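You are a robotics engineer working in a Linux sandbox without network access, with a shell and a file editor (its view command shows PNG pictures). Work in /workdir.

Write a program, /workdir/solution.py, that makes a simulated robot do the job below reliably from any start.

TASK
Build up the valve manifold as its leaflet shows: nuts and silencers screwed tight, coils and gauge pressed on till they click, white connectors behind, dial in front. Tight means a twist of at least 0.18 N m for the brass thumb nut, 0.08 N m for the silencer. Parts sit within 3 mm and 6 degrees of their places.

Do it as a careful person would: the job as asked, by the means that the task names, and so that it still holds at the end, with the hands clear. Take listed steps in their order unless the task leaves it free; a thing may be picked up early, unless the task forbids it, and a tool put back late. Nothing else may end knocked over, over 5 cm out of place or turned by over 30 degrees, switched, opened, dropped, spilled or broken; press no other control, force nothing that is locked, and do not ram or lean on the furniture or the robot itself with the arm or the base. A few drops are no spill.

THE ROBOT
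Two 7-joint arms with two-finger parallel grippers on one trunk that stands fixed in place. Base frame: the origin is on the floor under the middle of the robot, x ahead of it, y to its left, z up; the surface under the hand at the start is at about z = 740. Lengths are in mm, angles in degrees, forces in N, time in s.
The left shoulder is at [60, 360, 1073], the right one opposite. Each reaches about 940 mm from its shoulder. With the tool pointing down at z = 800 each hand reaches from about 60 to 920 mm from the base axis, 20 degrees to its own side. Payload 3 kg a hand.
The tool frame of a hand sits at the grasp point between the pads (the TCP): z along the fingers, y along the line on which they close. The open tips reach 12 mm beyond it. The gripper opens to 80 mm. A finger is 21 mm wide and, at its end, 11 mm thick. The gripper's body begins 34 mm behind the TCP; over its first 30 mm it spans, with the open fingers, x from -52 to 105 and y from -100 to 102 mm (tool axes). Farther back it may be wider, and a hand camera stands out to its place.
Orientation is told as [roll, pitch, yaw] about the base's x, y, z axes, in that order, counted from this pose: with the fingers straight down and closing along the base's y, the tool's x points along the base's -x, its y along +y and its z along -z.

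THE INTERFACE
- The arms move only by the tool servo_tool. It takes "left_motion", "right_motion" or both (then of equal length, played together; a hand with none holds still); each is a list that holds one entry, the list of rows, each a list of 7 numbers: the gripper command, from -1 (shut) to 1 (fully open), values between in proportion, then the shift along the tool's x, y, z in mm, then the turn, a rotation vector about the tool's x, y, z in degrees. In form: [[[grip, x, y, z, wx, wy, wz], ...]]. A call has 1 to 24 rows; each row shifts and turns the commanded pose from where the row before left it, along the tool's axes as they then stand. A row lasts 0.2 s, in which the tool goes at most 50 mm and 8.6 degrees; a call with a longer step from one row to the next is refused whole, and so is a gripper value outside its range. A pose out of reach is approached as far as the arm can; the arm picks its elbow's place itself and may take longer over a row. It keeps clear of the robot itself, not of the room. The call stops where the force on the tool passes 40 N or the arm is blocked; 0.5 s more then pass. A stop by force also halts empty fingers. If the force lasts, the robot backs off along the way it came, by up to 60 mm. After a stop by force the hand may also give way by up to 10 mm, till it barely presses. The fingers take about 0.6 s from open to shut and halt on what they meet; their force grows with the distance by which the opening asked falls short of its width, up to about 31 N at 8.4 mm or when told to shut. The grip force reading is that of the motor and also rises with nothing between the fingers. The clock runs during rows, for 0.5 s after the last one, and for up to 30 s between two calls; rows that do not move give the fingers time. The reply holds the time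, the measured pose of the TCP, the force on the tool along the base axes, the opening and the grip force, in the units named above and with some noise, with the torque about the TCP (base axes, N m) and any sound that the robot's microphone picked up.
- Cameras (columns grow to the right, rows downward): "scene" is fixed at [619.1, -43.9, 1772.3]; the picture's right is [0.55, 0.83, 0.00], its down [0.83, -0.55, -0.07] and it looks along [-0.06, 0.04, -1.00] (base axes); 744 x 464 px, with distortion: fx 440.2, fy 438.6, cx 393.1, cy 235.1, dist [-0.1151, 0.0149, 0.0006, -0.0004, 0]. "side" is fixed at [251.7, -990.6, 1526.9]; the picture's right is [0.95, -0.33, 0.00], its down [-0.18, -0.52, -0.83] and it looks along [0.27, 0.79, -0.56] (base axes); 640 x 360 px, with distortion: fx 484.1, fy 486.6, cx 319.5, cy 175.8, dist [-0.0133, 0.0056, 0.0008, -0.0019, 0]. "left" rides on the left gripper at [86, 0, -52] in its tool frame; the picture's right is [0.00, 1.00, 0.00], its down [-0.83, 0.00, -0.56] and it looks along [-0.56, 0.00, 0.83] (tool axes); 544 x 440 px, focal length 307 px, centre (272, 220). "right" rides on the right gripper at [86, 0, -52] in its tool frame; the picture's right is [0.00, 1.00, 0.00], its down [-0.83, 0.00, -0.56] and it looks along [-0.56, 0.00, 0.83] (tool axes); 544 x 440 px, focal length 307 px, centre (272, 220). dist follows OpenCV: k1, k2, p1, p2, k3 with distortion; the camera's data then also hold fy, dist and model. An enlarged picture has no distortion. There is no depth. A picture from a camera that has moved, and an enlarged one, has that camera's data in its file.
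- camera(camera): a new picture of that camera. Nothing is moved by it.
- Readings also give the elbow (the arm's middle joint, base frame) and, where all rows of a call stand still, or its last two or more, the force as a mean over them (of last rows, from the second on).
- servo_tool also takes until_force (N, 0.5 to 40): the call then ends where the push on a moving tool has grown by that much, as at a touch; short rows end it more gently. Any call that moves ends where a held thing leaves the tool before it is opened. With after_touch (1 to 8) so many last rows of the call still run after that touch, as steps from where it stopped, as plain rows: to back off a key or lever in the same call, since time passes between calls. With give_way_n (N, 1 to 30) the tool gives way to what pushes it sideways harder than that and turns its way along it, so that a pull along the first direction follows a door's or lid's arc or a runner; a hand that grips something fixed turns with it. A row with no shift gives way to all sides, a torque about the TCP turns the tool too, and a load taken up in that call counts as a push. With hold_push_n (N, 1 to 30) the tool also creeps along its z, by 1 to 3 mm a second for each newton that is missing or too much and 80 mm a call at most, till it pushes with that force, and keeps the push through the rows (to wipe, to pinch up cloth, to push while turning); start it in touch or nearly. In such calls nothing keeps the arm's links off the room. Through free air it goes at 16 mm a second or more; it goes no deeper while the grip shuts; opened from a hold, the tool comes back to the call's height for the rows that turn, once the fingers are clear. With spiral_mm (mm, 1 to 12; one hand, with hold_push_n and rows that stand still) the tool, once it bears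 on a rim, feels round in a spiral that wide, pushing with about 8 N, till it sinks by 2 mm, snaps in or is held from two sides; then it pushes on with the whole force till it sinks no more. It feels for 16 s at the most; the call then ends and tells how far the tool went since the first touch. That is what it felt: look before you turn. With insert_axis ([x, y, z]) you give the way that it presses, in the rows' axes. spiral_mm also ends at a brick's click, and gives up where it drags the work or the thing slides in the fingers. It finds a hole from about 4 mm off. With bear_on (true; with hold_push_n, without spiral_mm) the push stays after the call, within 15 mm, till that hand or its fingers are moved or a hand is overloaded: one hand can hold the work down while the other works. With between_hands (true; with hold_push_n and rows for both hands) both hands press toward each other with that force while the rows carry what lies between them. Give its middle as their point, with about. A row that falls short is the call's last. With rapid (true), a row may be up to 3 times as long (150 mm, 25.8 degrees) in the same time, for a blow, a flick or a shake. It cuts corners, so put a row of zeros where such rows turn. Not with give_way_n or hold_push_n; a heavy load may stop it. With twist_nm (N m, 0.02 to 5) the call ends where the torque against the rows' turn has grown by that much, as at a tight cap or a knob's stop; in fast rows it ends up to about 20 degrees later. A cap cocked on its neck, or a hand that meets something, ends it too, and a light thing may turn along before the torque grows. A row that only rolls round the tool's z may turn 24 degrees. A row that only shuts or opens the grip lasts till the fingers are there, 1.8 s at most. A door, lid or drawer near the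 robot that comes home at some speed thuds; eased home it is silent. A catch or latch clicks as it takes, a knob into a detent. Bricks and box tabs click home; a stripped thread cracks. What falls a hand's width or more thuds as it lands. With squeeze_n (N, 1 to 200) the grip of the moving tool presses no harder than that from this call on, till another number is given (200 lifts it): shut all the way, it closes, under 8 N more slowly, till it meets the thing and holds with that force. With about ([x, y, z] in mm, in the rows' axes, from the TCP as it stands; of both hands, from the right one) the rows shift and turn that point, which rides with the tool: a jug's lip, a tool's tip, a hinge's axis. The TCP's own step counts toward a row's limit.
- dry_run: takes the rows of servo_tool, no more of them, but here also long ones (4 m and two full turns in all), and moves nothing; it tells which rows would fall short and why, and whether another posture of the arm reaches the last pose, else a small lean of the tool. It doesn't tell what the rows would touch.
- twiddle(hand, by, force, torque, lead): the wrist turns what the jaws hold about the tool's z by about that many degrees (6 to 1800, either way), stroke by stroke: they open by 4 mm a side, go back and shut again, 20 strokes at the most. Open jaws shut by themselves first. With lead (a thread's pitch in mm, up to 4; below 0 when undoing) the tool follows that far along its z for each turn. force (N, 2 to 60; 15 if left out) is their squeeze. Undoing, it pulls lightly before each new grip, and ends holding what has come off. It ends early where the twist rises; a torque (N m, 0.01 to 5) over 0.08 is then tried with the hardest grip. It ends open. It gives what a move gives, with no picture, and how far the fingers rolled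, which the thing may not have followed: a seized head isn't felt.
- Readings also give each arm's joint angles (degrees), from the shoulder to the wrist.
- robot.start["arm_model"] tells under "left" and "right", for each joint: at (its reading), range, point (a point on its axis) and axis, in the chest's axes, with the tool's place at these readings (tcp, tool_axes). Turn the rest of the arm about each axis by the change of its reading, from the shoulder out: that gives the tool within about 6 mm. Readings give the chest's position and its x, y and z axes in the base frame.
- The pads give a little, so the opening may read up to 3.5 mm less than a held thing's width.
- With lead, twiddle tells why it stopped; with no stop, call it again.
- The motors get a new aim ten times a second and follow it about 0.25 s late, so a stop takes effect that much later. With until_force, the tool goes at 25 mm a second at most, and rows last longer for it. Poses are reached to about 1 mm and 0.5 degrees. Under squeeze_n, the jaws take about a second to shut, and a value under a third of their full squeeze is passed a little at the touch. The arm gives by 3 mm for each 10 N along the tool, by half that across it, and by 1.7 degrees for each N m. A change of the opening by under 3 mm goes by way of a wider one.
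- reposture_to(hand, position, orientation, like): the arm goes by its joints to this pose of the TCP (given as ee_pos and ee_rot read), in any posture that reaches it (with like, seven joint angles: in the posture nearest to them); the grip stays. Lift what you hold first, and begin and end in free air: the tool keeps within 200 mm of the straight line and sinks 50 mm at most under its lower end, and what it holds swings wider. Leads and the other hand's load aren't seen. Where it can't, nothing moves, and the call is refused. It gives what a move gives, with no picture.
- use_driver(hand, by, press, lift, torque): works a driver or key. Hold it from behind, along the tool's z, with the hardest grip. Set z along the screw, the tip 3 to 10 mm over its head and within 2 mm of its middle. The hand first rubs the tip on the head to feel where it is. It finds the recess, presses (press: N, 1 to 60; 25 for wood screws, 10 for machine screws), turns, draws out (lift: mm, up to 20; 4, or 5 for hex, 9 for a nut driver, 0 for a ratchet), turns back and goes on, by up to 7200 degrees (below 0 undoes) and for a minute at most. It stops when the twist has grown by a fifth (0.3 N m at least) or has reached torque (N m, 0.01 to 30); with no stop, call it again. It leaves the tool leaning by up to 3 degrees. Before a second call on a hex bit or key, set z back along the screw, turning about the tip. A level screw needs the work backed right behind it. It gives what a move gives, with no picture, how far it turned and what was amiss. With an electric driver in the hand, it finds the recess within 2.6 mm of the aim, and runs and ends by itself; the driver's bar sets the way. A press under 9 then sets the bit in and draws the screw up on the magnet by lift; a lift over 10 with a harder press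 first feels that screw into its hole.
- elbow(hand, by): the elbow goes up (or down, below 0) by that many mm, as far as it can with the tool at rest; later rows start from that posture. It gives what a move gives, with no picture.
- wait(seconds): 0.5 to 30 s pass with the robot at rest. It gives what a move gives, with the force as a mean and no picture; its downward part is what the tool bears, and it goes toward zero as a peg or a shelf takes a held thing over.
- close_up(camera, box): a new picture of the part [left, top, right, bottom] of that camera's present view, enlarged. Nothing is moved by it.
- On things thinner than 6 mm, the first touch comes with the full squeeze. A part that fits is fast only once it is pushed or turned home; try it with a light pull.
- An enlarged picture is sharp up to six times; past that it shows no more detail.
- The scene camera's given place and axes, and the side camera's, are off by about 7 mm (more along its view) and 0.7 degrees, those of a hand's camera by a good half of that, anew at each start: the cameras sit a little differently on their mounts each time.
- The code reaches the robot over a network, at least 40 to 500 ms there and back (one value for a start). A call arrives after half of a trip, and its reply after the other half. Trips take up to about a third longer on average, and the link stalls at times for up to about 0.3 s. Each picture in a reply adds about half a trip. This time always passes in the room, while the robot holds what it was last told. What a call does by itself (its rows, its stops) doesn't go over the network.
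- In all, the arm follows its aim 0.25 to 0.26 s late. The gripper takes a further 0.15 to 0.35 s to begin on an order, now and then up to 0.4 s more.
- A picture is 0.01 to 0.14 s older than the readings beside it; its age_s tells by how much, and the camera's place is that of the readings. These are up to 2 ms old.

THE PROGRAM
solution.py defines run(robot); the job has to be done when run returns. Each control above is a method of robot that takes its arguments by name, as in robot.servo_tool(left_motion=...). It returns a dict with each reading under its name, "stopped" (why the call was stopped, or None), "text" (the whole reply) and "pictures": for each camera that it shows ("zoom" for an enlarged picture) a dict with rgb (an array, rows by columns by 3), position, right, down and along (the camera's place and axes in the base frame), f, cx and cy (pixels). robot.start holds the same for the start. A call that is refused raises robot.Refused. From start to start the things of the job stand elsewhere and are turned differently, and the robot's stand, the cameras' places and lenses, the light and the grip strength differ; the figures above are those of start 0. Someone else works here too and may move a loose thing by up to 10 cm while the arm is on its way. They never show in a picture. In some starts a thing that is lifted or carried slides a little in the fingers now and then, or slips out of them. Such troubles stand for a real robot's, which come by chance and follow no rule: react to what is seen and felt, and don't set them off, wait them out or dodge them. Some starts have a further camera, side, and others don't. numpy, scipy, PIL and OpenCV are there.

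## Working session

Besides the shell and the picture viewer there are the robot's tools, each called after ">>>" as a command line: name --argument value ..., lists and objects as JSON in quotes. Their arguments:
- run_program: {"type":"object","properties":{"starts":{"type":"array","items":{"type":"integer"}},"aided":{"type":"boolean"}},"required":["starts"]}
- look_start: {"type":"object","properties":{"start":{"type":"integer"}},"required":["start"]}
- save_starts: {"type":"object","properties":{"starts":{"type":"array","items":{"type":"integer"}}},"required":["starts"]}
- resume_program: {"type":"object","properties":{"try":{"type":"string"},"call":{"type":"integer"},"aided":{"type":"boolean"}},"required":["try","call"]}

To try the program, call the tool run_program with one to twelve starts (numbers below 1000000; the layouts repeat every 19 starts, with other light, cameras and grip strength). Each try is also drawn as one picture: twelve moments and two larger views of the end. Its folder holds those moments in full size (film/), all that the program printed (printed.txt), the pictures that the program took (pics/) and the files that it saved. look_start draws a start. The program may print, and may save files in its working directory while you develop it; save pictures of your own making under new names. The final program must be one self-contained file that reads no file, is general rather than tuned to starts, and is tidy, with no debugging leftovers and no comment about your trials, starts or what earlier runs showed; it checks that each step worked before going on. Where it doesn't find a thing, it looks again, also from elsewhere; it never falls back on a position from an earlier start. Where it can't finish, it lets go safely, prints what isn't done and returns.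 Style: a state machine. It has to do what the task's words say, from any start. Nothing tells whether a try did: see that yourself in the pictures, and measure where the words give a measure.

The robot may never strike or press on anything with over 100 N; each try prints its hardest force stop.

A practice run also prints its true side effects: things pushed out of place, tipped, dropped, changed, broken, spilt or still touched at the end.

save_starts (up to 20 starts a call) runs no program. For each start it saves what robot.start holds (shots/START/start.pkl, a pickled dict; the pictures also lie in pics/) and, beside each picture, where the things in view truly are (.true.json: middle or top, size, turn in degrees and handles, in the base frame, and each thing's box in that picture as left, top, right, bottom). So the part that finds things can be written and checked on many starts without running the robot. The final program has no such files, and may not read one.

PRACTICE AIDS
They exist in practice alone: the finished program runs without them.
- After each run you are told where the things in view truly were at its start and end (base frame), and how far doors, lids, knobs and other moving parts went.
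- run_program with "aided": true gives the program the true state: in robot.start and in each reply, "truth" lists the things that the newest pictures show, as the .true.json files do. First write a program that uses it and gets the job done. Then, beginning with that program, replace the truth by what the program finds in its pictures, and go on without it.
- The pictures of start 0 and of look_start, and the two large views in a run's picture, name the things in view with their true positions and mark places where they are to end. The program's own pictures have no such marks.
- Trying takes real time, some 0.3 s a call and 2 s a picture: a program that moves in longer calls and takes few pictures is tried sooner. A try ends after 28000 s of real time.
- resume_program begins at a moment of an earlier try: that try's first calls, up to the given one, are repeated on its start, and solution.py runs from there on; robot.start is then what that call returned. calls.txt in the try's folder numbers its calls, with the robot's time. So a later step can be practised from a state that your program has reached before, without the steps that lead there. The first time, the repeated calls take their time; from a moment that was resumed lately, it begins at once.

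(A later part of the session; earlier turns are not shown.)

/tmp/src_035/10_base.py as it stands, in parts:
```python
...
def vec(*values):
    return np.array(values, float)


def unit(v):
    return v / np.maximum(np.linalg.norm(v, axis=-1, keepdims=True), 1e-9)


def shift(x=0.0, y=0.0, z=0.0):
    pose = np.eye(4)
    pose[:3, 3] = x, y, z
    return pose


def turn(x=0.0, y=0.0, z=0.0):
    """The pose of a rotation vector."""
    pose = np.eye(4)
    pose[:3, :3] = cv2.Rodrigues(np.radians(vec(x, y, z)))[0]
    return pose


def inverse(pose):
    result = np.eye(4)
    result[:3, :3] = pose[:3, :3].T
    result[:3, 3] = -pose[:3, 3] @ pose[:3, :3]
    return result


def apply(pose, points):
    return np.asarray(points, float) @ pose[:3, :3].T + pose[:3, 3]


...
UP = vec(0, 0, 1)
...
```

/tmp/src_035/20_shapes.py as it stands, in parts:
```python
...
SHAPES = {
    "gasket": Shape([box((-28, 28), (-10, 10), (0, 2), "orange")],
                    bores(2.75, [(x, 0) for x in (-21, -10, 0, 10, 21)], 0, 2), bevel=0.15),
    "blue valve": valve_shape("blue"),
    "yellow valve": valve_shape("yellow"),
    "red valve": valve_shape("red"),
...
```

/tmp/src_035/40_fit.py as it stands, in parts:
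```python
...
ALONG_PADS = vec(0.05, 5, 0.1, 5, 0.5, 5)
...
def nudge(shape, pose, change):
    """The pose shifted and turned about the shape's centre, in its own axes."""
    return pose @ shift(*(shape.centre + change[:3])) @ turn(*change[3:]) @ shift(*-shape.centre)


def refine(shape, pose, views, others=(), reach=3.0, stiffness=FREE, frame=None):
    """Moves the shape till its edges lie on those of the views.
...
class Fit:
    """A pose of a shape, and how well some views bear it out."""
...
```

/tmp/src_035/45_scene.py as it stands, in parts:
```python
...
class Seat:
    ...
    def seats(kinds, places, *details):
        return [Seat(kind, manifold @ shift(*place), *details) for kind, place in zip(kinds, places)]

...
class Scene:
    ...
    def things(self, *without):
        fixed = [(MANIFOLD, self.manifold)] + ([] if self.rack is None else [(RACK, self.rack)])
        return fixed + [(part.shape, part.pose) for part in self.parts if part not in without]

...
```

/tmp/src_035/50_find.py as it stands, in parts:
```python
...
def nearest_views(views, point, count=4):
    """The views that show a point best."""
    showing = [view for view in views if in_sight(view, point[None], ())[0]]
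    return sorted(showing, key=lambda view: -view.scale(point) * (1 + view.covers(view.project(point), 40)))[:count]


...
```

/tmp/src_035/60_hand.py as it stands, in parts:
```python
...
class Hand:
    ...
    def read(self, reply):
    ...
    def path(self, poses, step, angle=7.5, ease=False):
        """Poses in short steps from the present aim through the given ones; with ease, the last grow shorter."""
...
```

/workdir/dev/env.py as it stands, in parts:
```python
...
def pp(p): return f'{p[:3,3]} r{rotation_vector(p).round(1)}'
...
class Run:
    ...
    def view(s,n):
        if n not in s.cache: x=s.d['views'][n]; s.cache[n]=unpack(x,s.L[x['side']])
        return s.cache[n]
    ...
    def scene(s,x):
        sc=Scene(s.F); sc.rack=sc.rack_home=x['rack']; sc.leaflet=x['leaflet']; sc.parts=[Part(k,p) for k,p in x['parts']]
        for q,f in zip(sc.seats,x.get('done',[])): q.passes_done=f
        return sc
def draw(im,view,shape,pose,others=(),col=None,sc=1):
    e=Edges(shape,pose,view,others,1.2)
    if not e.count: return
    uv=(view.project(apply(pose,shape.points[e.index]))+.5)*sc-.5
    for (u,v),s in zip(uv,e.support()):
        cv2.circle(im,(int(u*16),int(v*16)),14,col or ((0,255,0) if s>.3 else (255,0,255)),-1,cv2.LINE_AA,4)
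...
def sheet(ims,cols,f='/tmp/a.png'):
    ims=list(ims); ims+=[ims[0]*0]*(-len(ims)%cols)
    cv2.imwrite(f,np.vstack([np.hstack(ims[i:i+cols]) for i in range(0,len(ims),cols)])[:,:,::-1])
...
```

```bash
cd /workdir; cat > /tmp/c.py <<'E'
exec(open('/workdir/dev/env.py').read())
R=Run('037_start97'); ims=[]
for n in range(40,62):
    print(n,round(R.d['views'][n]['t']),[(np.array(t['centre'])-R.F[:3,3]).round().tolist()+[t['yaw'],t['tilt']] for t in R.d['views'][n]['truth'] or [] if 'bar' in t['name']])
for s in R.snaps:
    if s['tag']=='held' and s['kind']=='bar':
        v=R.view(s['views'][0]); print(pp(inverse(R.F)@s['before']),pp(inverse(R.F)@s['after']))
        im=v.rgb.copy(); draw(im,v,SHAPES['bar'],s['after']); ims.append(cv2.resize(im,(680,550))[::-1,::-1])
for n in (43,44,45,46): ims.append(cv2.resize(R.view(n).rgb,(680,550))[::-1,::-1])
sheet(ims,3)
E
OMP_NUM_THREADS=1 python /tmp/c.py; sed -n '/^def fit_held/,/^$/p' src/40_fit.py; sh dev/lg.sh 037_start97 650 1300 | grep -v "joints\|also" | cut -c1-170
```

```text
40 444 [[109.0, 111.0, -29.0, 89.0, 0]]
41 476 [[-16.0, 70.0, 57.0, 90.0, 1]]
42 508 [[-16.0, 50.0, 70.0, 90.0, 9]]
43 552 [[-13.0, 48.0, 36.0, 93.0, 20]]
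44 556 [[-13.0, 48.0, 36.0, 93.0, 20]]
45 566 [[-13.0, 48.0, 36.0, 93.0, 20]]
46 571 [[-13.0, 48.0, 36.0, 93.0, 20]]
47 578 [[-13.0, 48.0, 36.0, 93.0, 20]]
48 621 [[-13.0, 48.0, 36.0, 93.0, 20]]
49 630 [[-13.0, 48.0, 36.0, 93.0, 20]]
50 639 [[-13.0, 48.0, 36.0, 93.0, 20]]
51 645 [[-13.0, 48.0, 36.0, 93.0, 20]]
52 650 [[-13.0, 48.0, 36.0, 93.0, 20]]
53 676 [[-13.0, 48.0, 36.0, 93.0, 20]]
54 679 [[-13.0, 48.0, 36.0, 93.0, 20]]
55 683 [[-13.0, 48.0, 36.0, 93.0, 20]]
56 686 [[-13.0, 48.0, 36.0, 93.0, 20]]
57 694 [[-13.0, 48.0, 36.0, 93.0, 20]]
58 697 [[-13.0, 48.0, 36.0, 93.0, 20]]
59 700 [[-13.0, 48.0, 36.0, 93.0, 20]]
60 704 [[-13.0, 48.0, 36.0, 93.0, 20]]
61 737 [[-13.0, 48.0, 36.0, 93.0, 20]]
[-15.51  -0.33  53.68] r[   0.4   -0.1 -180. ] [-15.76  20.38  54.53] r[   0.4    0.7 -179.8]
[-16.13   0.66  54.56] r[   0.2    0.2 -180. ] [-16.19   1.22  59.5 ] r[   0.2   15.2 -179.3]
def fit_held(shape, pose, view, contact):
    """The best fit of a part that may have slid between the pads, or swivelled about their contact.

 704.2 stock 16 rack [170.06 -46.45 -12.84] r[ 0.1 -0.2 0.1] leaflet [236. -0. -32.] r[ 0. 18. -0.] cpu 70 v [53, 54, 55, 56, 57, 58, 59, 60]
 704.2 survey
 768.5 found bar [597.4 24.7 809.9] tilt 11 yaw -1
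 768.5 stock 17 rack [170.01 -46.92 -12.86] r[ 0.1 -0.3 0.1] leaflet [234. -0. -32.] r[ 0. 18. -0.] cpu 78 v [61, 62, 63, 64, 65, 66, 67, 68]
 768.5 8 bar left cost 0.5 w 18 28 G [ 0. 1.35 14.27] r[123.4 123.4 -8.1] lean 11 7 out cpu 0.1
 813.5 SUBJ bar [-10.29 26.96 32.35] r[ 1.5 -18.6 0.6] d [ 1.24 4.38 -1.17] 8.6 a 0.18 v [69, 70]
 813.5 8 bar left cost 0.9 w 18 28 G [ 0. 1.35 14.27] r[123.4 123.4 -8.1] lean 20 7 out cpu 6.5
 831.2 feel 3 False miss [-0.87 0.69 1.37] F [0.1 0. 0. ] w 27.9
 834.9 grip 0 {'squeeze_n': 5} -> 0.5 0.1 [-0.4 -0.7 -0.3]
 836.3 grip 0 {'squeeze_n': 200} -> 0.5 0.0 [-0.7 0.6 -0.2]
 836.3 TROUBLE grasp the fingers missed the bar
 843.1 search
 860.1 stock 17 rack [170.01 -46.92 -12.86] r[ 0.1 -0.3 0.1] leaflet [234. -0. -32.] r[ 0. 18. -0.] cpu 11 v [71, 72, 73]
 860.1 8 bar right cost 1.1 w 18 28 G [-0. -1.35 14.27] r[-123.4 123.4 8.1] lean 21 8 out cpu 0.1
 893.7 SUBJ bar GONE [-10.29 26.96 32.35] r[ 1.5 -18.6 0.6] d [0. 0. 0.] 0.0 a 0.09 v [74, 75]
 893.7 TROUBLE approach the bar is not where it was expected
 893.7 search
 917.2 found bar [ 592.4 -226.2 795. ] tilt 74 yaw -118
 917.2 stock 17 rack [170.01 -46.92 -12.86] r[ 0.1 -0.3 0.1] leaflet [234. -0. -32.] r[ 0. 18. -0.] cpu 19 v [76, 77, 78]
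 917.2 8 bar right cost 7.4 w 8 18 G [16.64 -9.61 4. ] r[-80.9 -46.7 46.7] lean 16 16 ASIDE [ 40.85 -242.32 18.41] r[ 58.8 -70.4 111.6] out cpu 10.5
 955.2 SUBJ bar GONE [ -21.82 -228.43 21.31] r[ -94.7 23.9 -125. ] d [0. 0. 0.] 0.0 a 0.06 v [79, 80]
 955.2 TROUBLE approach the bar is not where it was expected
 955.2 search
 977.5 found bar [589. -18.6 798.1] tilt 4 yaw -1
 977.5 stock 17 rack [170.01 -46.92 -12.86] r[ 0.1 -0.3 0.1] leaflet [234. -0. -32.] r[ 0. 18. -0.] cpu 23 v [81, 82, 83]
 977.5 8 bar right cost 0.5 w 18 28 G [-0. -1.35 14.27] r[-123.4 123.4 8.1] lean 10 8 out cpu 0.1
1008.8 SUBJ bar [-22.77 -1.31 23.05] r[ 1.9 -0.7 179.9] d [-1.47 19.53 1.57] 179.5 a 0.28 v [84, 85]
1008.8 8 bar right cost 0.4 w 18 28 G [ 0. 1.35 14.27] r[123.4 123.4 -8.1] lean 8 7 out cpu 2.5
1022.2 feel 3 False miss [0.39 0.89 0.5 ] F [-0.7 -0.5 0. ] w 27.8
1026.3 grip 0 {'squeeze_n': 5} -> 0.0 34.4 [0.7 0.1 0. ]
1027.8 grip 0 {'squeeze_n': 200} -> 0.0 35.3 [ 0.1 -0.2 0.1]
1027.8 TROUBLE grasp the fingers missed the bar
1035.0 search
1052.1 stock 17 rack [170.01 -46.92 -12.86] r[ 0.1 -0.3 0.1] leaflet [234. -0. -32.] r[ 0. 18. -0.] cpu 7 v [86, 87, 88]
1052.1 8 bar left cost 0.5 w 18 28 G [-0. -1.35 14.27] r[-123.4 123.4 8.1] lean 8 8 out cpu 0.1
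1073.9 SUBJ bar [-24.34 -0.2 26.08] r[-0.2 -6.6 0.2] d [-1.85 20.33 5.04] 179.6 a 0.27 v [89, 90]
1073.9 8 bar left cost 0.5 w 18 28 G [-0. -1.35 14.27] r[-123.4 123.4 8.1] lean 10 8 out cpu 7.9
1092.8 feel 3 False miss [0.81 0.15 0.65] F [ 0.4 -0.2 -0.3] w 27.9
1095.9 grip 0 {'squeeze_n': 5} -> 0.0 27.4 [ 0.3 -0.2 -0.3]
1097.3 grip 0 {'squeeze_n': 200} -> 0.0 27.1 [0.4 0.3 0.5]
1097.3 TROUBLE grasp the fingers missed the bar
1104.2 search
1120.8 stock 17 rack [170.01 -46.92 -12.86] r[ 0.1 -0.3 0.1] leaflet [234. -0. -32.] r[ 0. 18. -0.] cpu 12 v [91, 92, 93]
1120.8 8 bar left cost 0.5 w 18 28 G [ 0. 1.35 14.27] r[123.4 123.4 -8.1] lean 10 7 out cpu 0.1
1147.9 SUBJ bar [-23.88 29.54 25.66] r[-0.5 -7. -0.2] d [-0.91 10.74 2.46] 1.1 a 0.24 v [94, 95]
1147.9 8 bar left cost 0.5 w 18 28 G [ 0. 1.35 14.27] r[123.4 123.4 -8.1] lean 11 7 out cpu 5.3
1163.7 feel 3 True miss [-0.26 0.12 3.49] F [ 0.4 0. -0.1] w 27.5
1163.7 TROUBLE grasp the fingers did not get round the bar
1168.8 search
1184.3 stock 17 rack [170.01 -46.92 -12.86] r[ 0.1 -0.3 0.1] leaflet [234. -0. -32.] r[ 0. 18. -0.] cpu 11 v [96, 97, 98]
1184.3 8 bar left cost 0.6 w 18 28 G [ 0. 1.35 14.27] r[123.4 123.4 -8.1] lean 12 7 out cpu 0.1
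1203.0 SUBJ bar [-24.16 60.86 17.86] r[ 0.6 -6.8 -0.4] d [-1.02 5.66 -5.27] 2.8 a 0.25 v [99, 100]
1203.0 8 bar left cost 4.3 w 18 28 G [-0. 43.38 16.27] r[-123.4 123.4 8.1] lean 10 8 out cpu 4.3
1216.5 feel 3 True miss [-1.11 0.73 5.68] F [ 0.5 -0.9 0.3] w 28.2
1216.5 TROUBLE grasp the fingers did not get round the bar
1221.5 search
1238.1 stock 17 rack [170.01 -46.92 -12.86] r[ 0.1 -0.3 0.1] leaflet [234. -0. -32.] r[ 0. 18. -0.] cpu 11 v [101, 102, 103]
1238.1 finish
1257.9 END real 1332
```

View /tmp/a.png

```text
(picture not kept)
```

```bash
cd /workdir; cat src/40_fit.py
```

```text
# ---------------------------------------------------------------- fitting shapes to pictures

FREE = vec(0.01, 0.01, 0.01, 0.01, 0.01, 0.01)
LEVEL = vec(0.01, 0.01, 50, 50, 50, 0.01)
BETWEEN_PADS = vec(10, 5, 0.1, 5, 0.5, 5)
ALONG_PADS = vec(0.05, 5, 0.1, 5, 0.5, 5)
LENGTHWISE_STEPS = (0, -5, 5, -10, 10, -15, 15, -20, 20)


@functools.cache
def finger_solids(opening):
    half = opening / 2
    outlines = ([(-7, half), (11.5, half), (11.5, half + 15), (-7, half + 15)],
                [(-36, half + 9), (-7, half + 6), (-7, half + 16), (-25, half + 26), (-36, half + 26)])
    return [Solid([(z, sign * y) for z, y in outline][::sign], -10, 10, None, turn(y=-90))
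            for outline in outlines for sign in (1, -1)]


def in_sight(view, points, others, grow=1.0):
    """Which points are in the picture, and hidden neither by the fingers nor by other things."""
    eye = view.camera[:3, 3]
    seen = view.covers(view.project(points), 4) & ((points - eye) @ view.camera[:3, 2] > 20)
    middle = points.mean(axis=0)
    spread = np.linalg.norm(points - middle, axis=1).max()
    sight = unit(eye - middle)
    for solids, pose, margin in [(finger_solids(round(view.opening)), view.tool, grow)] + [(s.solids, p, -0.6) for s, p in others]:
        back = inverse(pose)
        centres = apply(pose, [solid.centre for solid in solids]) - middle
        aside = np.linalg.norm(np.cross(centres, sight), axis=1)
        for solid, offset in zip(solids, aside):
            if offset < solid.radius + spread + 2:
                seen &= ~solid.hides(apply(back, points), apply(back, eye), margin)
    return seen


class Edges:
    """The edges that one view shows near those of a shape in a pose."""

    def __init__(self, shape, pose, view, others, reach):
        eye = apply(inverse(pose), view.camera[:3, 3])
        sight = eye - shape.points
        first, second = ((normals * sight).sum(axis=1) > 0 for normals in (shape.first, shape.second))
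        chosen = np.flatnonzero((first != second) | (first & second & ~shape.blends))
        for solid in shape.solids:
            chosen = chosen[~solid.hides(shape.points[chosen], eye, -0.5)]
        self.total = len(chosen)
        if len(chosen):
            chosen = chosen[in_sight(view, apply(pose, shape.points[chosen]), others)]
        self.count = len(chosen)
        if not self.count:
            return
        self.index, self.shape = chosen, shape
        local = shape.points[chosen]
        points = apply(pose, local)
        across = unit(np.cross(shape.tangents[chosen], sight[chosen]))
        across *= np.sign((across * shape.outward[chosen]).sum(axis=1, keepdims=True) + 1e-9)
        self.jacobian = np.c_[across, np.radians(np.cross(local - shape.centre, across))]
        self.pixel = float(1 / view.scale(points).mean())
        step = max(0.7 * self.pixel, reach / 12)
        span = math.ceil(reach / step) + 3
        offsets = np.arange(-span, span + 1) * step
        lines = local[:, None] + offsets[:, None] * across[:, None]
        along = shape.tangents[chosen][:, None] * np.where(shape.is_ring[chosen], 0.3, 0.6)[:, None, None]
        image = view.smoothed(step / self.pixel)
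        colours = np.mean([sample(image, view.project(apply(pose, lines + k * along))) for k in (-1, 0, 1)], axis=0)
        roots = np.sqrt(colours + 0.02)
        change = np.linalg.norm(roots[:, 2:] - roots[:, :-2], axis=-1)
        strength = change / (change + 0.035)
        like = np.zeros(colours.shape[:2], np.float32)
        for colour in set(shape.colours[chosen]):
            rows = shape.colours[chosen] == colour
            like[rows] = np.maximum(likeness(colours[rows], colour), 0.4 * (colour in ("steel", "white")))
        self.is_outline = (first != second)[chosen] | shape.is_ring[chosen]
        inside, outside = np.maximum(like[:, :-6], like[:, 1:-5]), np.minimum(like[:, 6:], like[:, 5:-1])
        fits = np.where(self.is_outline[:, None], inside * (1 - 0.5 * outside), np.maximum(inside, outside))
        before, here, after = change[:, 1:-3], change[:, 2:-2], change[:, 3:-1]
        peaks = strength[:, 2:-2] * (0.15 + 0.85 * fits) * (here > before) * (here >= after)
        places = offsets[3:-3] + step * np.clip(0.5 * (after - before) / (2 * here - before - after + 1e-6), -0.5, 0.5)
        best = np.argsort(-peaks, axis=1)[:, :4]
        self.places, self.peaks = np.take_along_axis(places, best, 1), np.take_along_axis(peaks, best, 1)

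    def support(self):
        """For each edge point, how well the picture bears it out, from 0 to 1."""
        width = math.hypot(self.shape.roughness, 0.7 * self.pixel)
        return (self.peaks * np.exp(-0.5 * (self.places / width) ** 2)).max(axis=1)


def nudge(shape, pose, change):
    """The pose shifted and turned about the shape's centre, in its own axes."""
    return pose @ shift(*(shape.centre + change[:3])) @ turn(*change[3:]) @ shift(*-shape.centre)


def refine(shape, pose, views, others=(), reach=3.0, stiffness=FREE, frame=None):
    """Moves the shape till its edges lie on those of the views.

    stiffness weighs the shifts and turns that lead away from the given pose, along the axes
    of the frame, or else along those of the base and about the shape's centre.
    """
    start = pose
    frame = shift(*apply(pose, shape.centre)) if frame is None else frame
    lever = np.cross(np.eye(3), apply(inverse(pose), frame[:3, 3]) - shape.centre).T
    to_frame = np.kron(np.eye(2), (inverse(frame) @ pose)[:3, :3])
    to_frame[:3, 3:] = to_frame[:3, :3] @ np.radians(lever)
    spring = to_frame.T @ np.diag(stiffness) @ to_frame
    for reach in [r for r in (reach, reach / 2, reach / 4) if r > 1.2] + [1.2, 0.8]:
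        found = [edges for edges in (Edges(shape, pose, view, others, max(reach, 2 / view.scale(pose[:3, 3])))
                                     for view in views) if edges.count]
        if not found:
            break
        jacobian, places, peaks = (np.concatenate([getattr(edges, name) for edges in found])
                                   for name in ("jacobian", "places", "peaks"))
        blur = np.concatenate([np.full(edges.count, 0.7 * edges.pixel) for edges in found])[:, None]
        back = np.r_[apply(inverse(pose) @ start, shape.centre) - shape.centre, rotation_vector(inverse(pose) @ start)]
        change = np.zeros(6)
        for width in np.geomspace(0.6 * reach, 0.2 * reach, 8):
            variance = width ** 2 + blur ** 2
            weights = peaks ** 2 * np.exp(-0.5 * (places - (jacobian @ change)[:, None]) ** 2 / variance)
            weights /= (weights.sum(axis=1, keepdims=True) + 0.08) * variance * 20
            change = np.linalg.solve((jacobian.T * weights.sum(axis=1)) @ jacobian + spring,
                                     jacobian.T @ (weights * places).sum(axis=1) + spring @ back)
        pose = nudge(shape, pose, change)
    return pose


class Fit:
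    """A pose of a shape, and how well some views bear it out."""

    def __init__(self, shape, pose, views, others=()):
        self.shape, self.pose, self.views, self.others = shape, pose, views, others
        found = [Edges(shape, pose, view, others, max(1.2, 2.5 / view.scale(pose[:3, 3]))) for view in views]
        found = [edges for edges in found if edges.count > 0.2 * edges.total]
        support = np.concatenate([[0]] + [edges.support() for edges in found])
        weights = np.concatenate([[1]] + [np.where(edges.is_outline, 1, 0.5) / edges.pixel for edges in found])
        self.agreement, self.weight = float(support @ weights / weights.sum()), weights.sum()

    def merit(self):
        """A measure for choosing between poses of one thing; it counts the colours of small features too.

        Much of the room is as grey as steel, so that colour says little in a pose's favour.
        """
        total = (self.agreement - 0.12) * self.weight * (1 + 0.1 * max(self.pose[2, 2], 0))
        features = [patch for patch in self.shape.patches if patch[0] != self.shape.colour]
        for view, (colour, points, areas) in itertools.product(self.views, features):
            eye, placed_points = apply(inverse(self.pose), view.camera[:3, 3]), apply(self.pose, points)
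            seen = in_sight(view, placed_points, self.others) & ~self.shape.solids[0].hides(points, eye, -0.3)
            like = likeness(sample(view.smoothed(), view.project(placed_points)[None]), colour)[0]
            like -= 0.9 if colour == "steel" else 0.4
            total += 0.2 * view.scale(self.pose[:3, 3]) * (seen * np.maximum(areas @ unit(eye), 0)) @ like
        return total


@functools.cache
def lookalikes(shape):
    """The turns that leave a shape's main body about where it was."""
    body, found = shape.solids[0], []
    for rotation in Rotation.create_group("O").as_rotvec(degrees=True):
        change = shift(*body.centre) @ turn(*rotation) @ shift(*-body.centre)
        if body.gap(apply(change, body.corners)).max() < 2.5:
            found.append(change)
    return found


def righted(shape, pose):
    """The pose turned into the shape's nearest rest."""
    up = min(shape.rests @ pose[:3, :3].T, key=lambda rest: angle_between(rest, UP))
    return placed(turn(*swing(up, UP)) @ pose, pose[:3, 3])


def laid_down(shape, pose, eye, floor):
    """The pose at rest that looks about the same from the eye, or None.

    The shape stands upright with its origin at the floor's height, or without one lies on the table.
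    """
    centre = apply(pose, shape.centre)
    level = shape.resting(righted(shape, pose) if floor is None else turn(*swing(pose[:3, 2], UP)) @ pose, centre)
    if floor is not None:
        level[2, 3] = floor
    rise = apply(level, shape.centre)[2] - centre[2]
    if twist(level, pose) > 9 or not -5 < rise < 8:
        return None
    return shift(*(rise * (centre - eye)[:2] / (centre - eye)[2])) @ level


def fit(shape, pose, views, others, floors):
    """The best fit near a pose.

    It also tries the shape moved along its length, turned round, and at rest on the table or a floor.
    """
    pose = refine(shape, pose, views, others)
    if shape.is_flat:
        starts = [pose @ shift(*step * np.eye(3)[shape.main_axis]) for step in LENGTHWISE_STEPS]
        pose = max((Fit(shape, refine(shape, start, views, others), views, others) for start in starts),
                   key=lambda option: option.agreement).pose
    turned = [Fit(shape, pose @ change, views, others) for change in lookalikes(shape)]
    fits = []
    for option in sorted(turned, key=lambda option: -option.merit)[:1 + len(turned) // 8]:
        free = refine(shape, option.pose, views, others, 2.0)
        if apply(free, shape.corners)[:, 2].min() > TABLE_Z - 1.5:
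            fits.append(Fit(shape, free, views, others))
        for floor in (None, *floors):
            level = laid_down(shape, free, views[-1].camera[:3, 3], floor)
            if level is not None:
                fits.append(Fit(shape, refine(shape, level, views, others, 2.0, LEVEL), views, others))
                fits[-1].merit *= 1.07
    return max(fits, key=lambda option: option.merit, default=Fit(shape, pose, (), others))


def fit_held(shape, pose, view, contact):
    """The best fit of a part that may have slid between the pads, or swivelled about their contact.

    One view tells little of depth, so a slide along the pads is believed only if it is plain to see.
    """
    closing = view.tool[:3, 1]
    sideways = unit(np.cross(closing, UP))
    frame = shift(*apply(view.tool, contact))
    frame[:3, :3] = np.stack([sideways, closing, np.cross(sideways, closing)], axis=1)
    changes = [(0, drop, angle, BETWEEN_PADS) for drop in (0, -3, 3, 7, 11) for angle in (0, -10, 10, -22, 22)]
    changes += [(step, drop, 0, ALONG_PADS) for step in LENGTHWISE_STEPS for drop in (0, 4)]
    options = []
    for step, drop, angle, stiffness in changes:
        start = frame @ shift(step, 0, -drop) @ turn(y=angle) @ inverse(frame) @ pose
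        result = Fit(shape, refine(shape, start, [view], (), 3.0, stiffness, frame), [view])
        doubt = 0.05 * bool(options) + 0.012 * abs(drop) + 0.006 * abs(angle) + 0.05 * (stiffness is ALONG_PADS)
        if stiffness is BETWEEN_PADS or abs(apply(result.pose - pose, shape.centre) @ sideways) > 2.5:
            options.append((result.agreement * (1 - doubt), result))
    return max(options, key=lambda option: option[0])[1]
```

```bash
cd /workdir; sed -n 88,108p src/20_shapes.py; cat > /tmp/c.py <<'E'
exec(open('/workdir/dev/env.py').read())
runs=sorted(glob.glob('/workdir/runs/03[3457]_start*'))[int(sys.argv[1])::2]
sh=SHAPES['bar']
for r in runs:
    R=Run(os.path.basename(r))
    for s in R.snaps:
        if s['tag']=='held' and s['kind']=='bar':
            v=R.view(s['views'][0]); pose=s['before']; closing=v.tool[:3,1]; sideways=unit(np.cross(closing,UP))
            frame=shift(*apply(v.tool,s['contact'])); frame[:3,:3]=np.stack([sideways,closing,np.cross(sideways,closing)],axis=1)
            out=[]
            for step in range(-90,91,5):
                start=frame@shift(step,0,0)@inverse(frame)@pose
                f=Fit(sh,refine(sh,start,[v],(),3.0,ALONG_PADS,frame),[v]); out.append((round(f.agreement,2),step,round(f.weight)))
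            print(os.path.basename(r),'was',round(Fit(sh,s['after'],[v]).agreement,2),'zero',out[18],sorted(out)[::-1][:4],flush=True)
E
(OMP_NUM_THREADS=1 python /tmp/c.py 0 > /tmp/c.out 2>&1 &  OMP_NUM_THREADS=1 python /tmp/c.py 1 > /tmp/d.out 2>&1; wait); cat /tmp/c.out /tmp/d.out; grep -h "bar" runs/03[0-5]_start*/printed.txt | cut -d' ' -f2- | sort | uniq -c
```

```text
    return Solid(radius * np.c_[np.cos(angles), np.sin(angles)], *zs, colour, frame)


class Shape:
    """Solids with round marks on their faces, and points along their edges and on their faces.

    rests are the shape's own directions that can point up when it lies on the table;
    prints are solids within which its faces have another colour, or no certain one.
    """

    def __init__(self, solids, rings=(), rests=((0, 0, 1),), prints=(), spacing=2.0, bevel=0.35, roughness=0.35):
        self.solids, self.rests, self.roughness = solids, unit(np.array(rests, float)), roughness
        self.colour = solids[0].colour
        self.least_agreement = LEAST_AGREEMENT.get(self.colour, 0.3)
        self.corners = np.concatenate([solid.corners for solid in solids])
        self.centre = (self.corners.min(axis=0) + self.corners.max(axis=0)) / 2
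        self.radius = np.linalg.norm(self.corners - self.centre, axis=1).max()
        self.main_axis = (abs(solids[0].normals[-1]) if solids[0].is_round else np.ptp(self.corners, axis=0)).argmax()
        self.is_flat, self.has_stem = np.ptp(self.corners[:, 2]) < 10, self.corners[:, 2].min() < 0
        self.skin = np.concatenate([solid.skin(1.5 * spacing) for solid in solids])
        self.hull = np.concatenate([solid.skin(1.8 if solid.is_thin else 2.5 * spacing) for solid in solids]
033_start59 was 0.54 zero (0.53, 0, 334) [(0.55, 5, 315), (0.55, -5, 318), (0.53, 0, 334), (0.51, 10, 368)]
033_start67 was 0.48 zero (0.48, 0, 340) [(0.48, 0, 340), (0.47, -5, 346), (0.46, 5, 344), (0.44, -10, 345)]
033_start72 was 0.42 zero (0.42, 0, 443) [(0.42, 0, 443), (0.42, -5, 445), (0.37, 10, 400), (0.37, 5, 400)]
034_start76 was 0.57 zero (0.59, 0, 251) [(0.6, -5, 254), (0.59, 0, 251), (0.57, 5, 254), (0.47, 10, 251)]
034_start79 was 0.49 zero (0.48, 0, 312) [(0.48, 0, 312), (0.48, -5, 306), (0.47, 5, 313), (0.46, -10, 305)]
034_start81 was 0.52 zero (0.51, 0, 351) [(0.51, 0, 351), (0.5, -5, 348), (0.49, -10, 344), (0.47, -15, 335)]
034_start84 was 0.56 zero (0.57, 0, 237) [(0.6, -5, 245), (0.57, 0, 237), (0.56, 5, 246), (0.49, 45, 217)]
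034_start88 was 0.49 zero (0.49, 0, 406) [(0.49, 0, 406), (0.49, -5, 360), (0.48, -10, 349), (0.45, -15, 340)]
034_start93 was 0.45 zero (0.46, 0, 271) [(0.47, -15, 204), (0.47, -25, 200), (0.47, -35, 200), (0.46, 0, 271)]
035_start100 was 0.53 zero (0.54, 0, 353) [(0.56, 5, 353), (0.54, 0, 353), (0.51, 10, 408), (0.5, -5, 359)]
035_start105 was 0.59 zero (0.59, 0, 349) [(0.59, 0, 349), (0.59, -5, 336), (0.57, 5, 337), (0.57, -10, 331)]
035_start108 was 0.47 zero (0.47, 0, 276) [(0.47, 0, 276), (0.47, -5, 280), (0.45, 20, 247), (0.45, 5, 278)]
035_start110 was 0.47 zero (0.48, 0, 451) [(0.48, 0, 451), (0.47, 5, 449), (0.41, 10, 411), (0.41, -5, 487)]
035_start95 was 0.5 zero (0.52, 0, 242) [(0.54, -5, 251), (0.52, 0, 242), (0.46, 45, 222), (0.46, 5, 244)]
035_start97 was 0.55 zero (0.55, 0, 312) [(0.55, 0, 312), (0.55, -5, 318), (0.55, -10, 313), (0.53, 5, 317)]
037_start100 was 0.51 zero (0.5, 0, 309) [(0.5, 0, 309), (0.48, -35, 281), (0.48, -40, 274), (0.46, 5, 297)]
033_start63 was 0.44 zero (0.46, 0, 169) [(0.46, 0, 169), (0.46, -5, 165), (0.4, -85, 254), (0.39, -80, 261)]
033_start68 was 0.59 zero (0.6, 0, 288) [(0.61, 15, 260), (0.61, -5, 278), (0.6, 10, 257), (0.6, 0, 288)]
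033_start73 was 0.49 zero (0.39, 0, 280) [(0.39, 0, 280), (0.39, -5, 289), (0.38, -10, 300), (0.34, 30, 289)]
034_start77 was 0.47 zero (0.47, 0, 280) [(0.47, 0, 280), (0.47, -5, 286), (0.46, 5, 276), (0.43, -10, 308)]
034_start80 was 0.48 zero (0.47, 0, 372) [(0.48, -5, 369), (0.47, 0, 372), (0.46, 5, 394), (0.45, -10, 355)]
034_start83 was 0.45 zero (0.45, 0, 415) [(0.45, 0, 415), (0.4, 5, 385), (0.39, 10, 375), (0.38, -5, 436)]
034_start83 was 0.51 zero (0.51, 0, 419) [(0.52, -10, 336), (0.51, 0, 419), (0.51, -5, 358), (0.49, -15, 323)]
034_start85 was 0.52 zero (0.54, 0, 262) [(0.55, -5, 266), (0.54, 0, 262), (0.52, 5, 271), (0.49, 70, 245)]
034_start89 was 0.45 zero (0.45, 0, 269) [(0.45, 0, 269), (0.44, 5, 264), (0.44, -5, 268), (0.42, 15, 264)]
034_start94 was 0.53 zero (0.53, 0, 249) [(0.53, 5, 244), (0.53, 0, 249), (0.48, 10, 223), (0.48, -5, 270)]
035_start101 was 0.51 zero (0.51, 0, 150) [(0.51, 0, 150), (0.49, -5, 160), (0.37, -80, 250), (0.37, -85, 248)]
035_start106 was 0.54 zero (0.54, 0, 241) [(0.54, 10, 249), (0.54, 0, 241), (0.53, 15, 257), (0.53, 5, 251)]
035_start111 was 0.44 zero (0.44, 0, 265) [(0.44, 0, 265), (0.43, 5, 264), (0.43, -5, 271), (0.41, -10, 279)]
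035_start96 was 0.51 zero (0.51, 0, 295) [(0.51, 0, 295), (0.51, -5, 293), (0.5, 5, 292), (0.45, 10, 259)]
035_start98 was 0.54 zero (0.54, 0, 350) [(0.54, 0, 350), (0.53, -5, 345), (0.52, 5, 362), (0.51, -10, 343)]
037_start97 was 0.33 zero (0.29, 0, 364) [(0.55, -75, 257), (0.54, -70, 260), (0.49, -60, 259), (0.49, -65, 265)]
037_start97 was 0.36 zero (0.08, 0, 309) [(0.16, -55, 264), (0.15, -50, 260), (0.13, -45, 256), (0.12, -60, 261)]
      1 approach: the bar is not where it was expected
      2 done: the bar at [-16.   0.  26.] on the manifold
      1 done: the bar at [-16.  -0.  26.] on the manifold
      1 line_up: the bar can't be lined up
```

```bash
cd /workdir; grep -n "LEAST_AGREEMENT =" src/*.py; grep -h "SUBJ bar\|also bar" runs/03[345]_start*/log.txt | grep -o " a [0-9.]*" | sort | uniq -c | awk '{printf "%s:%s ",$3,$1}'; echo; cat > /tmp/c.py <<'E'
exec(open('/workdir/dev/env.py').read())
R=Run('037_start97'); sh=SHAPES['bar']
true=R.F@shift(-13,48,36)@turn(z=3)@turn(x=20)@shift(z=-4)
def refit(shape,pose,views,others):
    starts=[nudge(shape,pose,vec(0,step,0,pitch,0,0)) for step in (0,-45,45) for pitch in (0,-10,10,-20,20)]
    starts=[shift(z=rise)@s for s in starts for rise in (0,6,12)]
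    fs=sorted((Fit(shape,refine(shape,s,views,others,6.0),views,others) for s in starts),key=lambda f:-f.agreement)
    return fs
for n in ([44,47,70,73],[68,83,85,100])[int(sys.argv[1])]:
    s=[x for x in R.snaps if n in x['views']][0]; sc=R.scene(s); views=[R.view(k) for k in s['views']]
    bars=[p for p in sc.parts if p.kind=='bar']; others=sc.things(*bars)
    if len(views)>4: views=nearest_views(views,true[:3,3])
    f=Fit(sh,refine(sh,true,views,others),views,others); print(n,s['tag'],'true',round(f.agreement,2),pp(inverse(R.F)@f.pose))
    for name,start in [('seat',sc.seats[8].pose)]+[('was',b.pose) for b in bars]:
        t=time.time(); fs=refit(sh,start,views,others); print('   ',name,pp(inverse(R.F)@start),'->',[(round(f.agreement,2),pp(inverse(R.F)@f.pose)) for f in fs[:2]],round(time.time()-t),flush=True)
E
(OMP_NUM_THREADS=1 python /tmp/c.py 0 > /tmp/c.out 2>&1 &  OMP_NUM_THREADS=1 python /tmp/c.py 1 > /tmp/d.out 2>&1; wait); cat /tmp/c.out /tmp/d.out
```

```text
src/20_shapes.py:4:LEAST_AGREEMENT = {"steel": 0.22, "white": 0.22, "red": 0.25, "yellow": 0.25, "blue": 0.25}
0.05:1 0.08:1 0.22:1 0.23:1 0.33:1 0.39:4 0.4:2 0.41:2 0.42:2 0.43:3 0.45:8 0.46:5 0.47:8 0.48:9 0.49:11 0.5:7 0.51:9 0.52:7 0.53:6 0.54:3 0.55:8 0.56:3 0.57:4 0.58:5 0.59:1 0.61:1 0.62:1 
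44 review true 0.44 [-12.64  49.15  32.55] r[20.  -0.2  2.8]
    seat [-16.  -0.  26.] r[0. 0. 0.] -> [(0.45, '[-12.63  49.03  32.49] r[20.  -0.2  2.7]'), (0.43, '[-12.23  41.64  29.81] r[19.9 -0.4  2.8]')] 10
    was [-16.  -0.  24.] r[  0.   0. 180.] -> [(0.45, '[-12.63  49.06  32.52] r[   0.3   30.8 -174.6]'), (0.45, '[-12.63  49.03  32.49] r[   0.4   30.8 -174.6]')] 10
47 review true 0.49 [-12.44  49.34  32.8 ] r[20.1  0.6  2.6]
    seat [-16.  -0.  26.] r[0. 0. 0.] -> [(0.49, '[-12.44  49.31  32.79] r[20.1  0.6  2.6]'), (0.48, '[-12.49  49.29  32.89] r[20.   0.7  2.6]')] 15
70 review true 0.48 [-12.39  49.14  32.57] r[20.1 -1.1  2.5]
    seat [-16.  -0.  26.] r[0. 0. 0.] -> [(0.48, '[-12.39  49.13  32.56] r[20.1 -1.1  2.5]'), (0.48, '[-12.39  49.12  32.55] r[20.1 -1.1  2.5]')] 10
    was [-12.09  22.68  33.38] r[  3.1 -10.3  -0.5] -> [(0.44, '[-12.68  55.94  35.05] r[20.1 -1.5  2.4]'), (0.44, '[-13.35  69.63  40.07] r[20.2 -1.5  2.4]')] 11
73 review true 0.16 [-13.96  50.04  31.98] r[18.3  3.7  3.5]
    seat [-16.  -0.  26.] r[0. 0. 0.] -> [(0.29, '[-18.92  45.14  40.6 ] r[ 5.1  5.4 -0.1]'), (0.29, '[-18.97  51.74  41.59] r[ 5.3  7.1 -0. ]')] 17
    was [-10.29  26.96  32.35] r[  1.5 -18.6   0.6] -> [(0.24, '[-17.59  70.05  46.02] r[  5.  -10.4  -1. ]'), (0.21, '[-7.05 25.25 38.54] r[ 13.2 -34.8   2.2]')] 14
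68 review true 0.46 [-12.89  49.62  32.88] r[20.4 -0.4  2.5]
    seat [-16.  -0.  26.] r[0. 0. 0.] -> [(0.46, '[-12.88  49.61  32.84] r[20.4 -0.5  2.5]'), (0.46, '[-12.88  49.63  32.88] r[20.4 -0.5  2.5]')] 20
83 review true 0.18 [-16.1   49.74  30.22] r[19.1 -1.3  5.2]
    seat [-16.  -0.  26.] r[0. 0. 0.] -> [(0.38, '[-21.98  -3.75  25.18] r[-19.7   1.5   0.7]'), (0.29, '[-18.57  48.36  31.87] r[-0.6 -3.2 -2.2]')] 14
85 review true 0.13 [-12.92  49.78  29.07] r[23.3 -2.3  1.6]
    seat [-16.  -0.  26.] r[0. 0. 0.] -> [(0.21, '[-22.87  -0.73  25.32] r[-1.3  8.8  0.4]'), (0.19, '[-19.01 -45.43  28.38] r[ 0.1 -1.4 -0. ]')] 11
    was [-20.94 -20.79  21.49] r[ 1.1 -4.1 -0.7] -> [(0.28, '[-22.78 -58.74  22.83] r[0.1 1.  0.1]'), (0.27, '[-22.8  -16.99  23.38] r[ 0.7  1.4 -0. ]')] 10
100 review true 0.14 [-11.44  48.68  32.39] r[18.9  1.4  2.6]
    seat [-16.  -0.  26.] r[0. 0. 0.] -> [(0.21, '[-12.     1.77  41.82] r[-0.4 -1.6  1.4]'), (0.2, '[-16.4    0.56  35.01] r[-7.9 -1.   4.2]')] 11
    was [-22.98  55.13  23.16] r[-0.5 -9.2  0.2] -> [(0.27, '[-24.31  98.98  19.25] r[ 0.2 -3.8  0.1]'), (0.25, '[-24.86  57.22  37.45] r[ 20.4 -11.1  -0.3]')] 10
```

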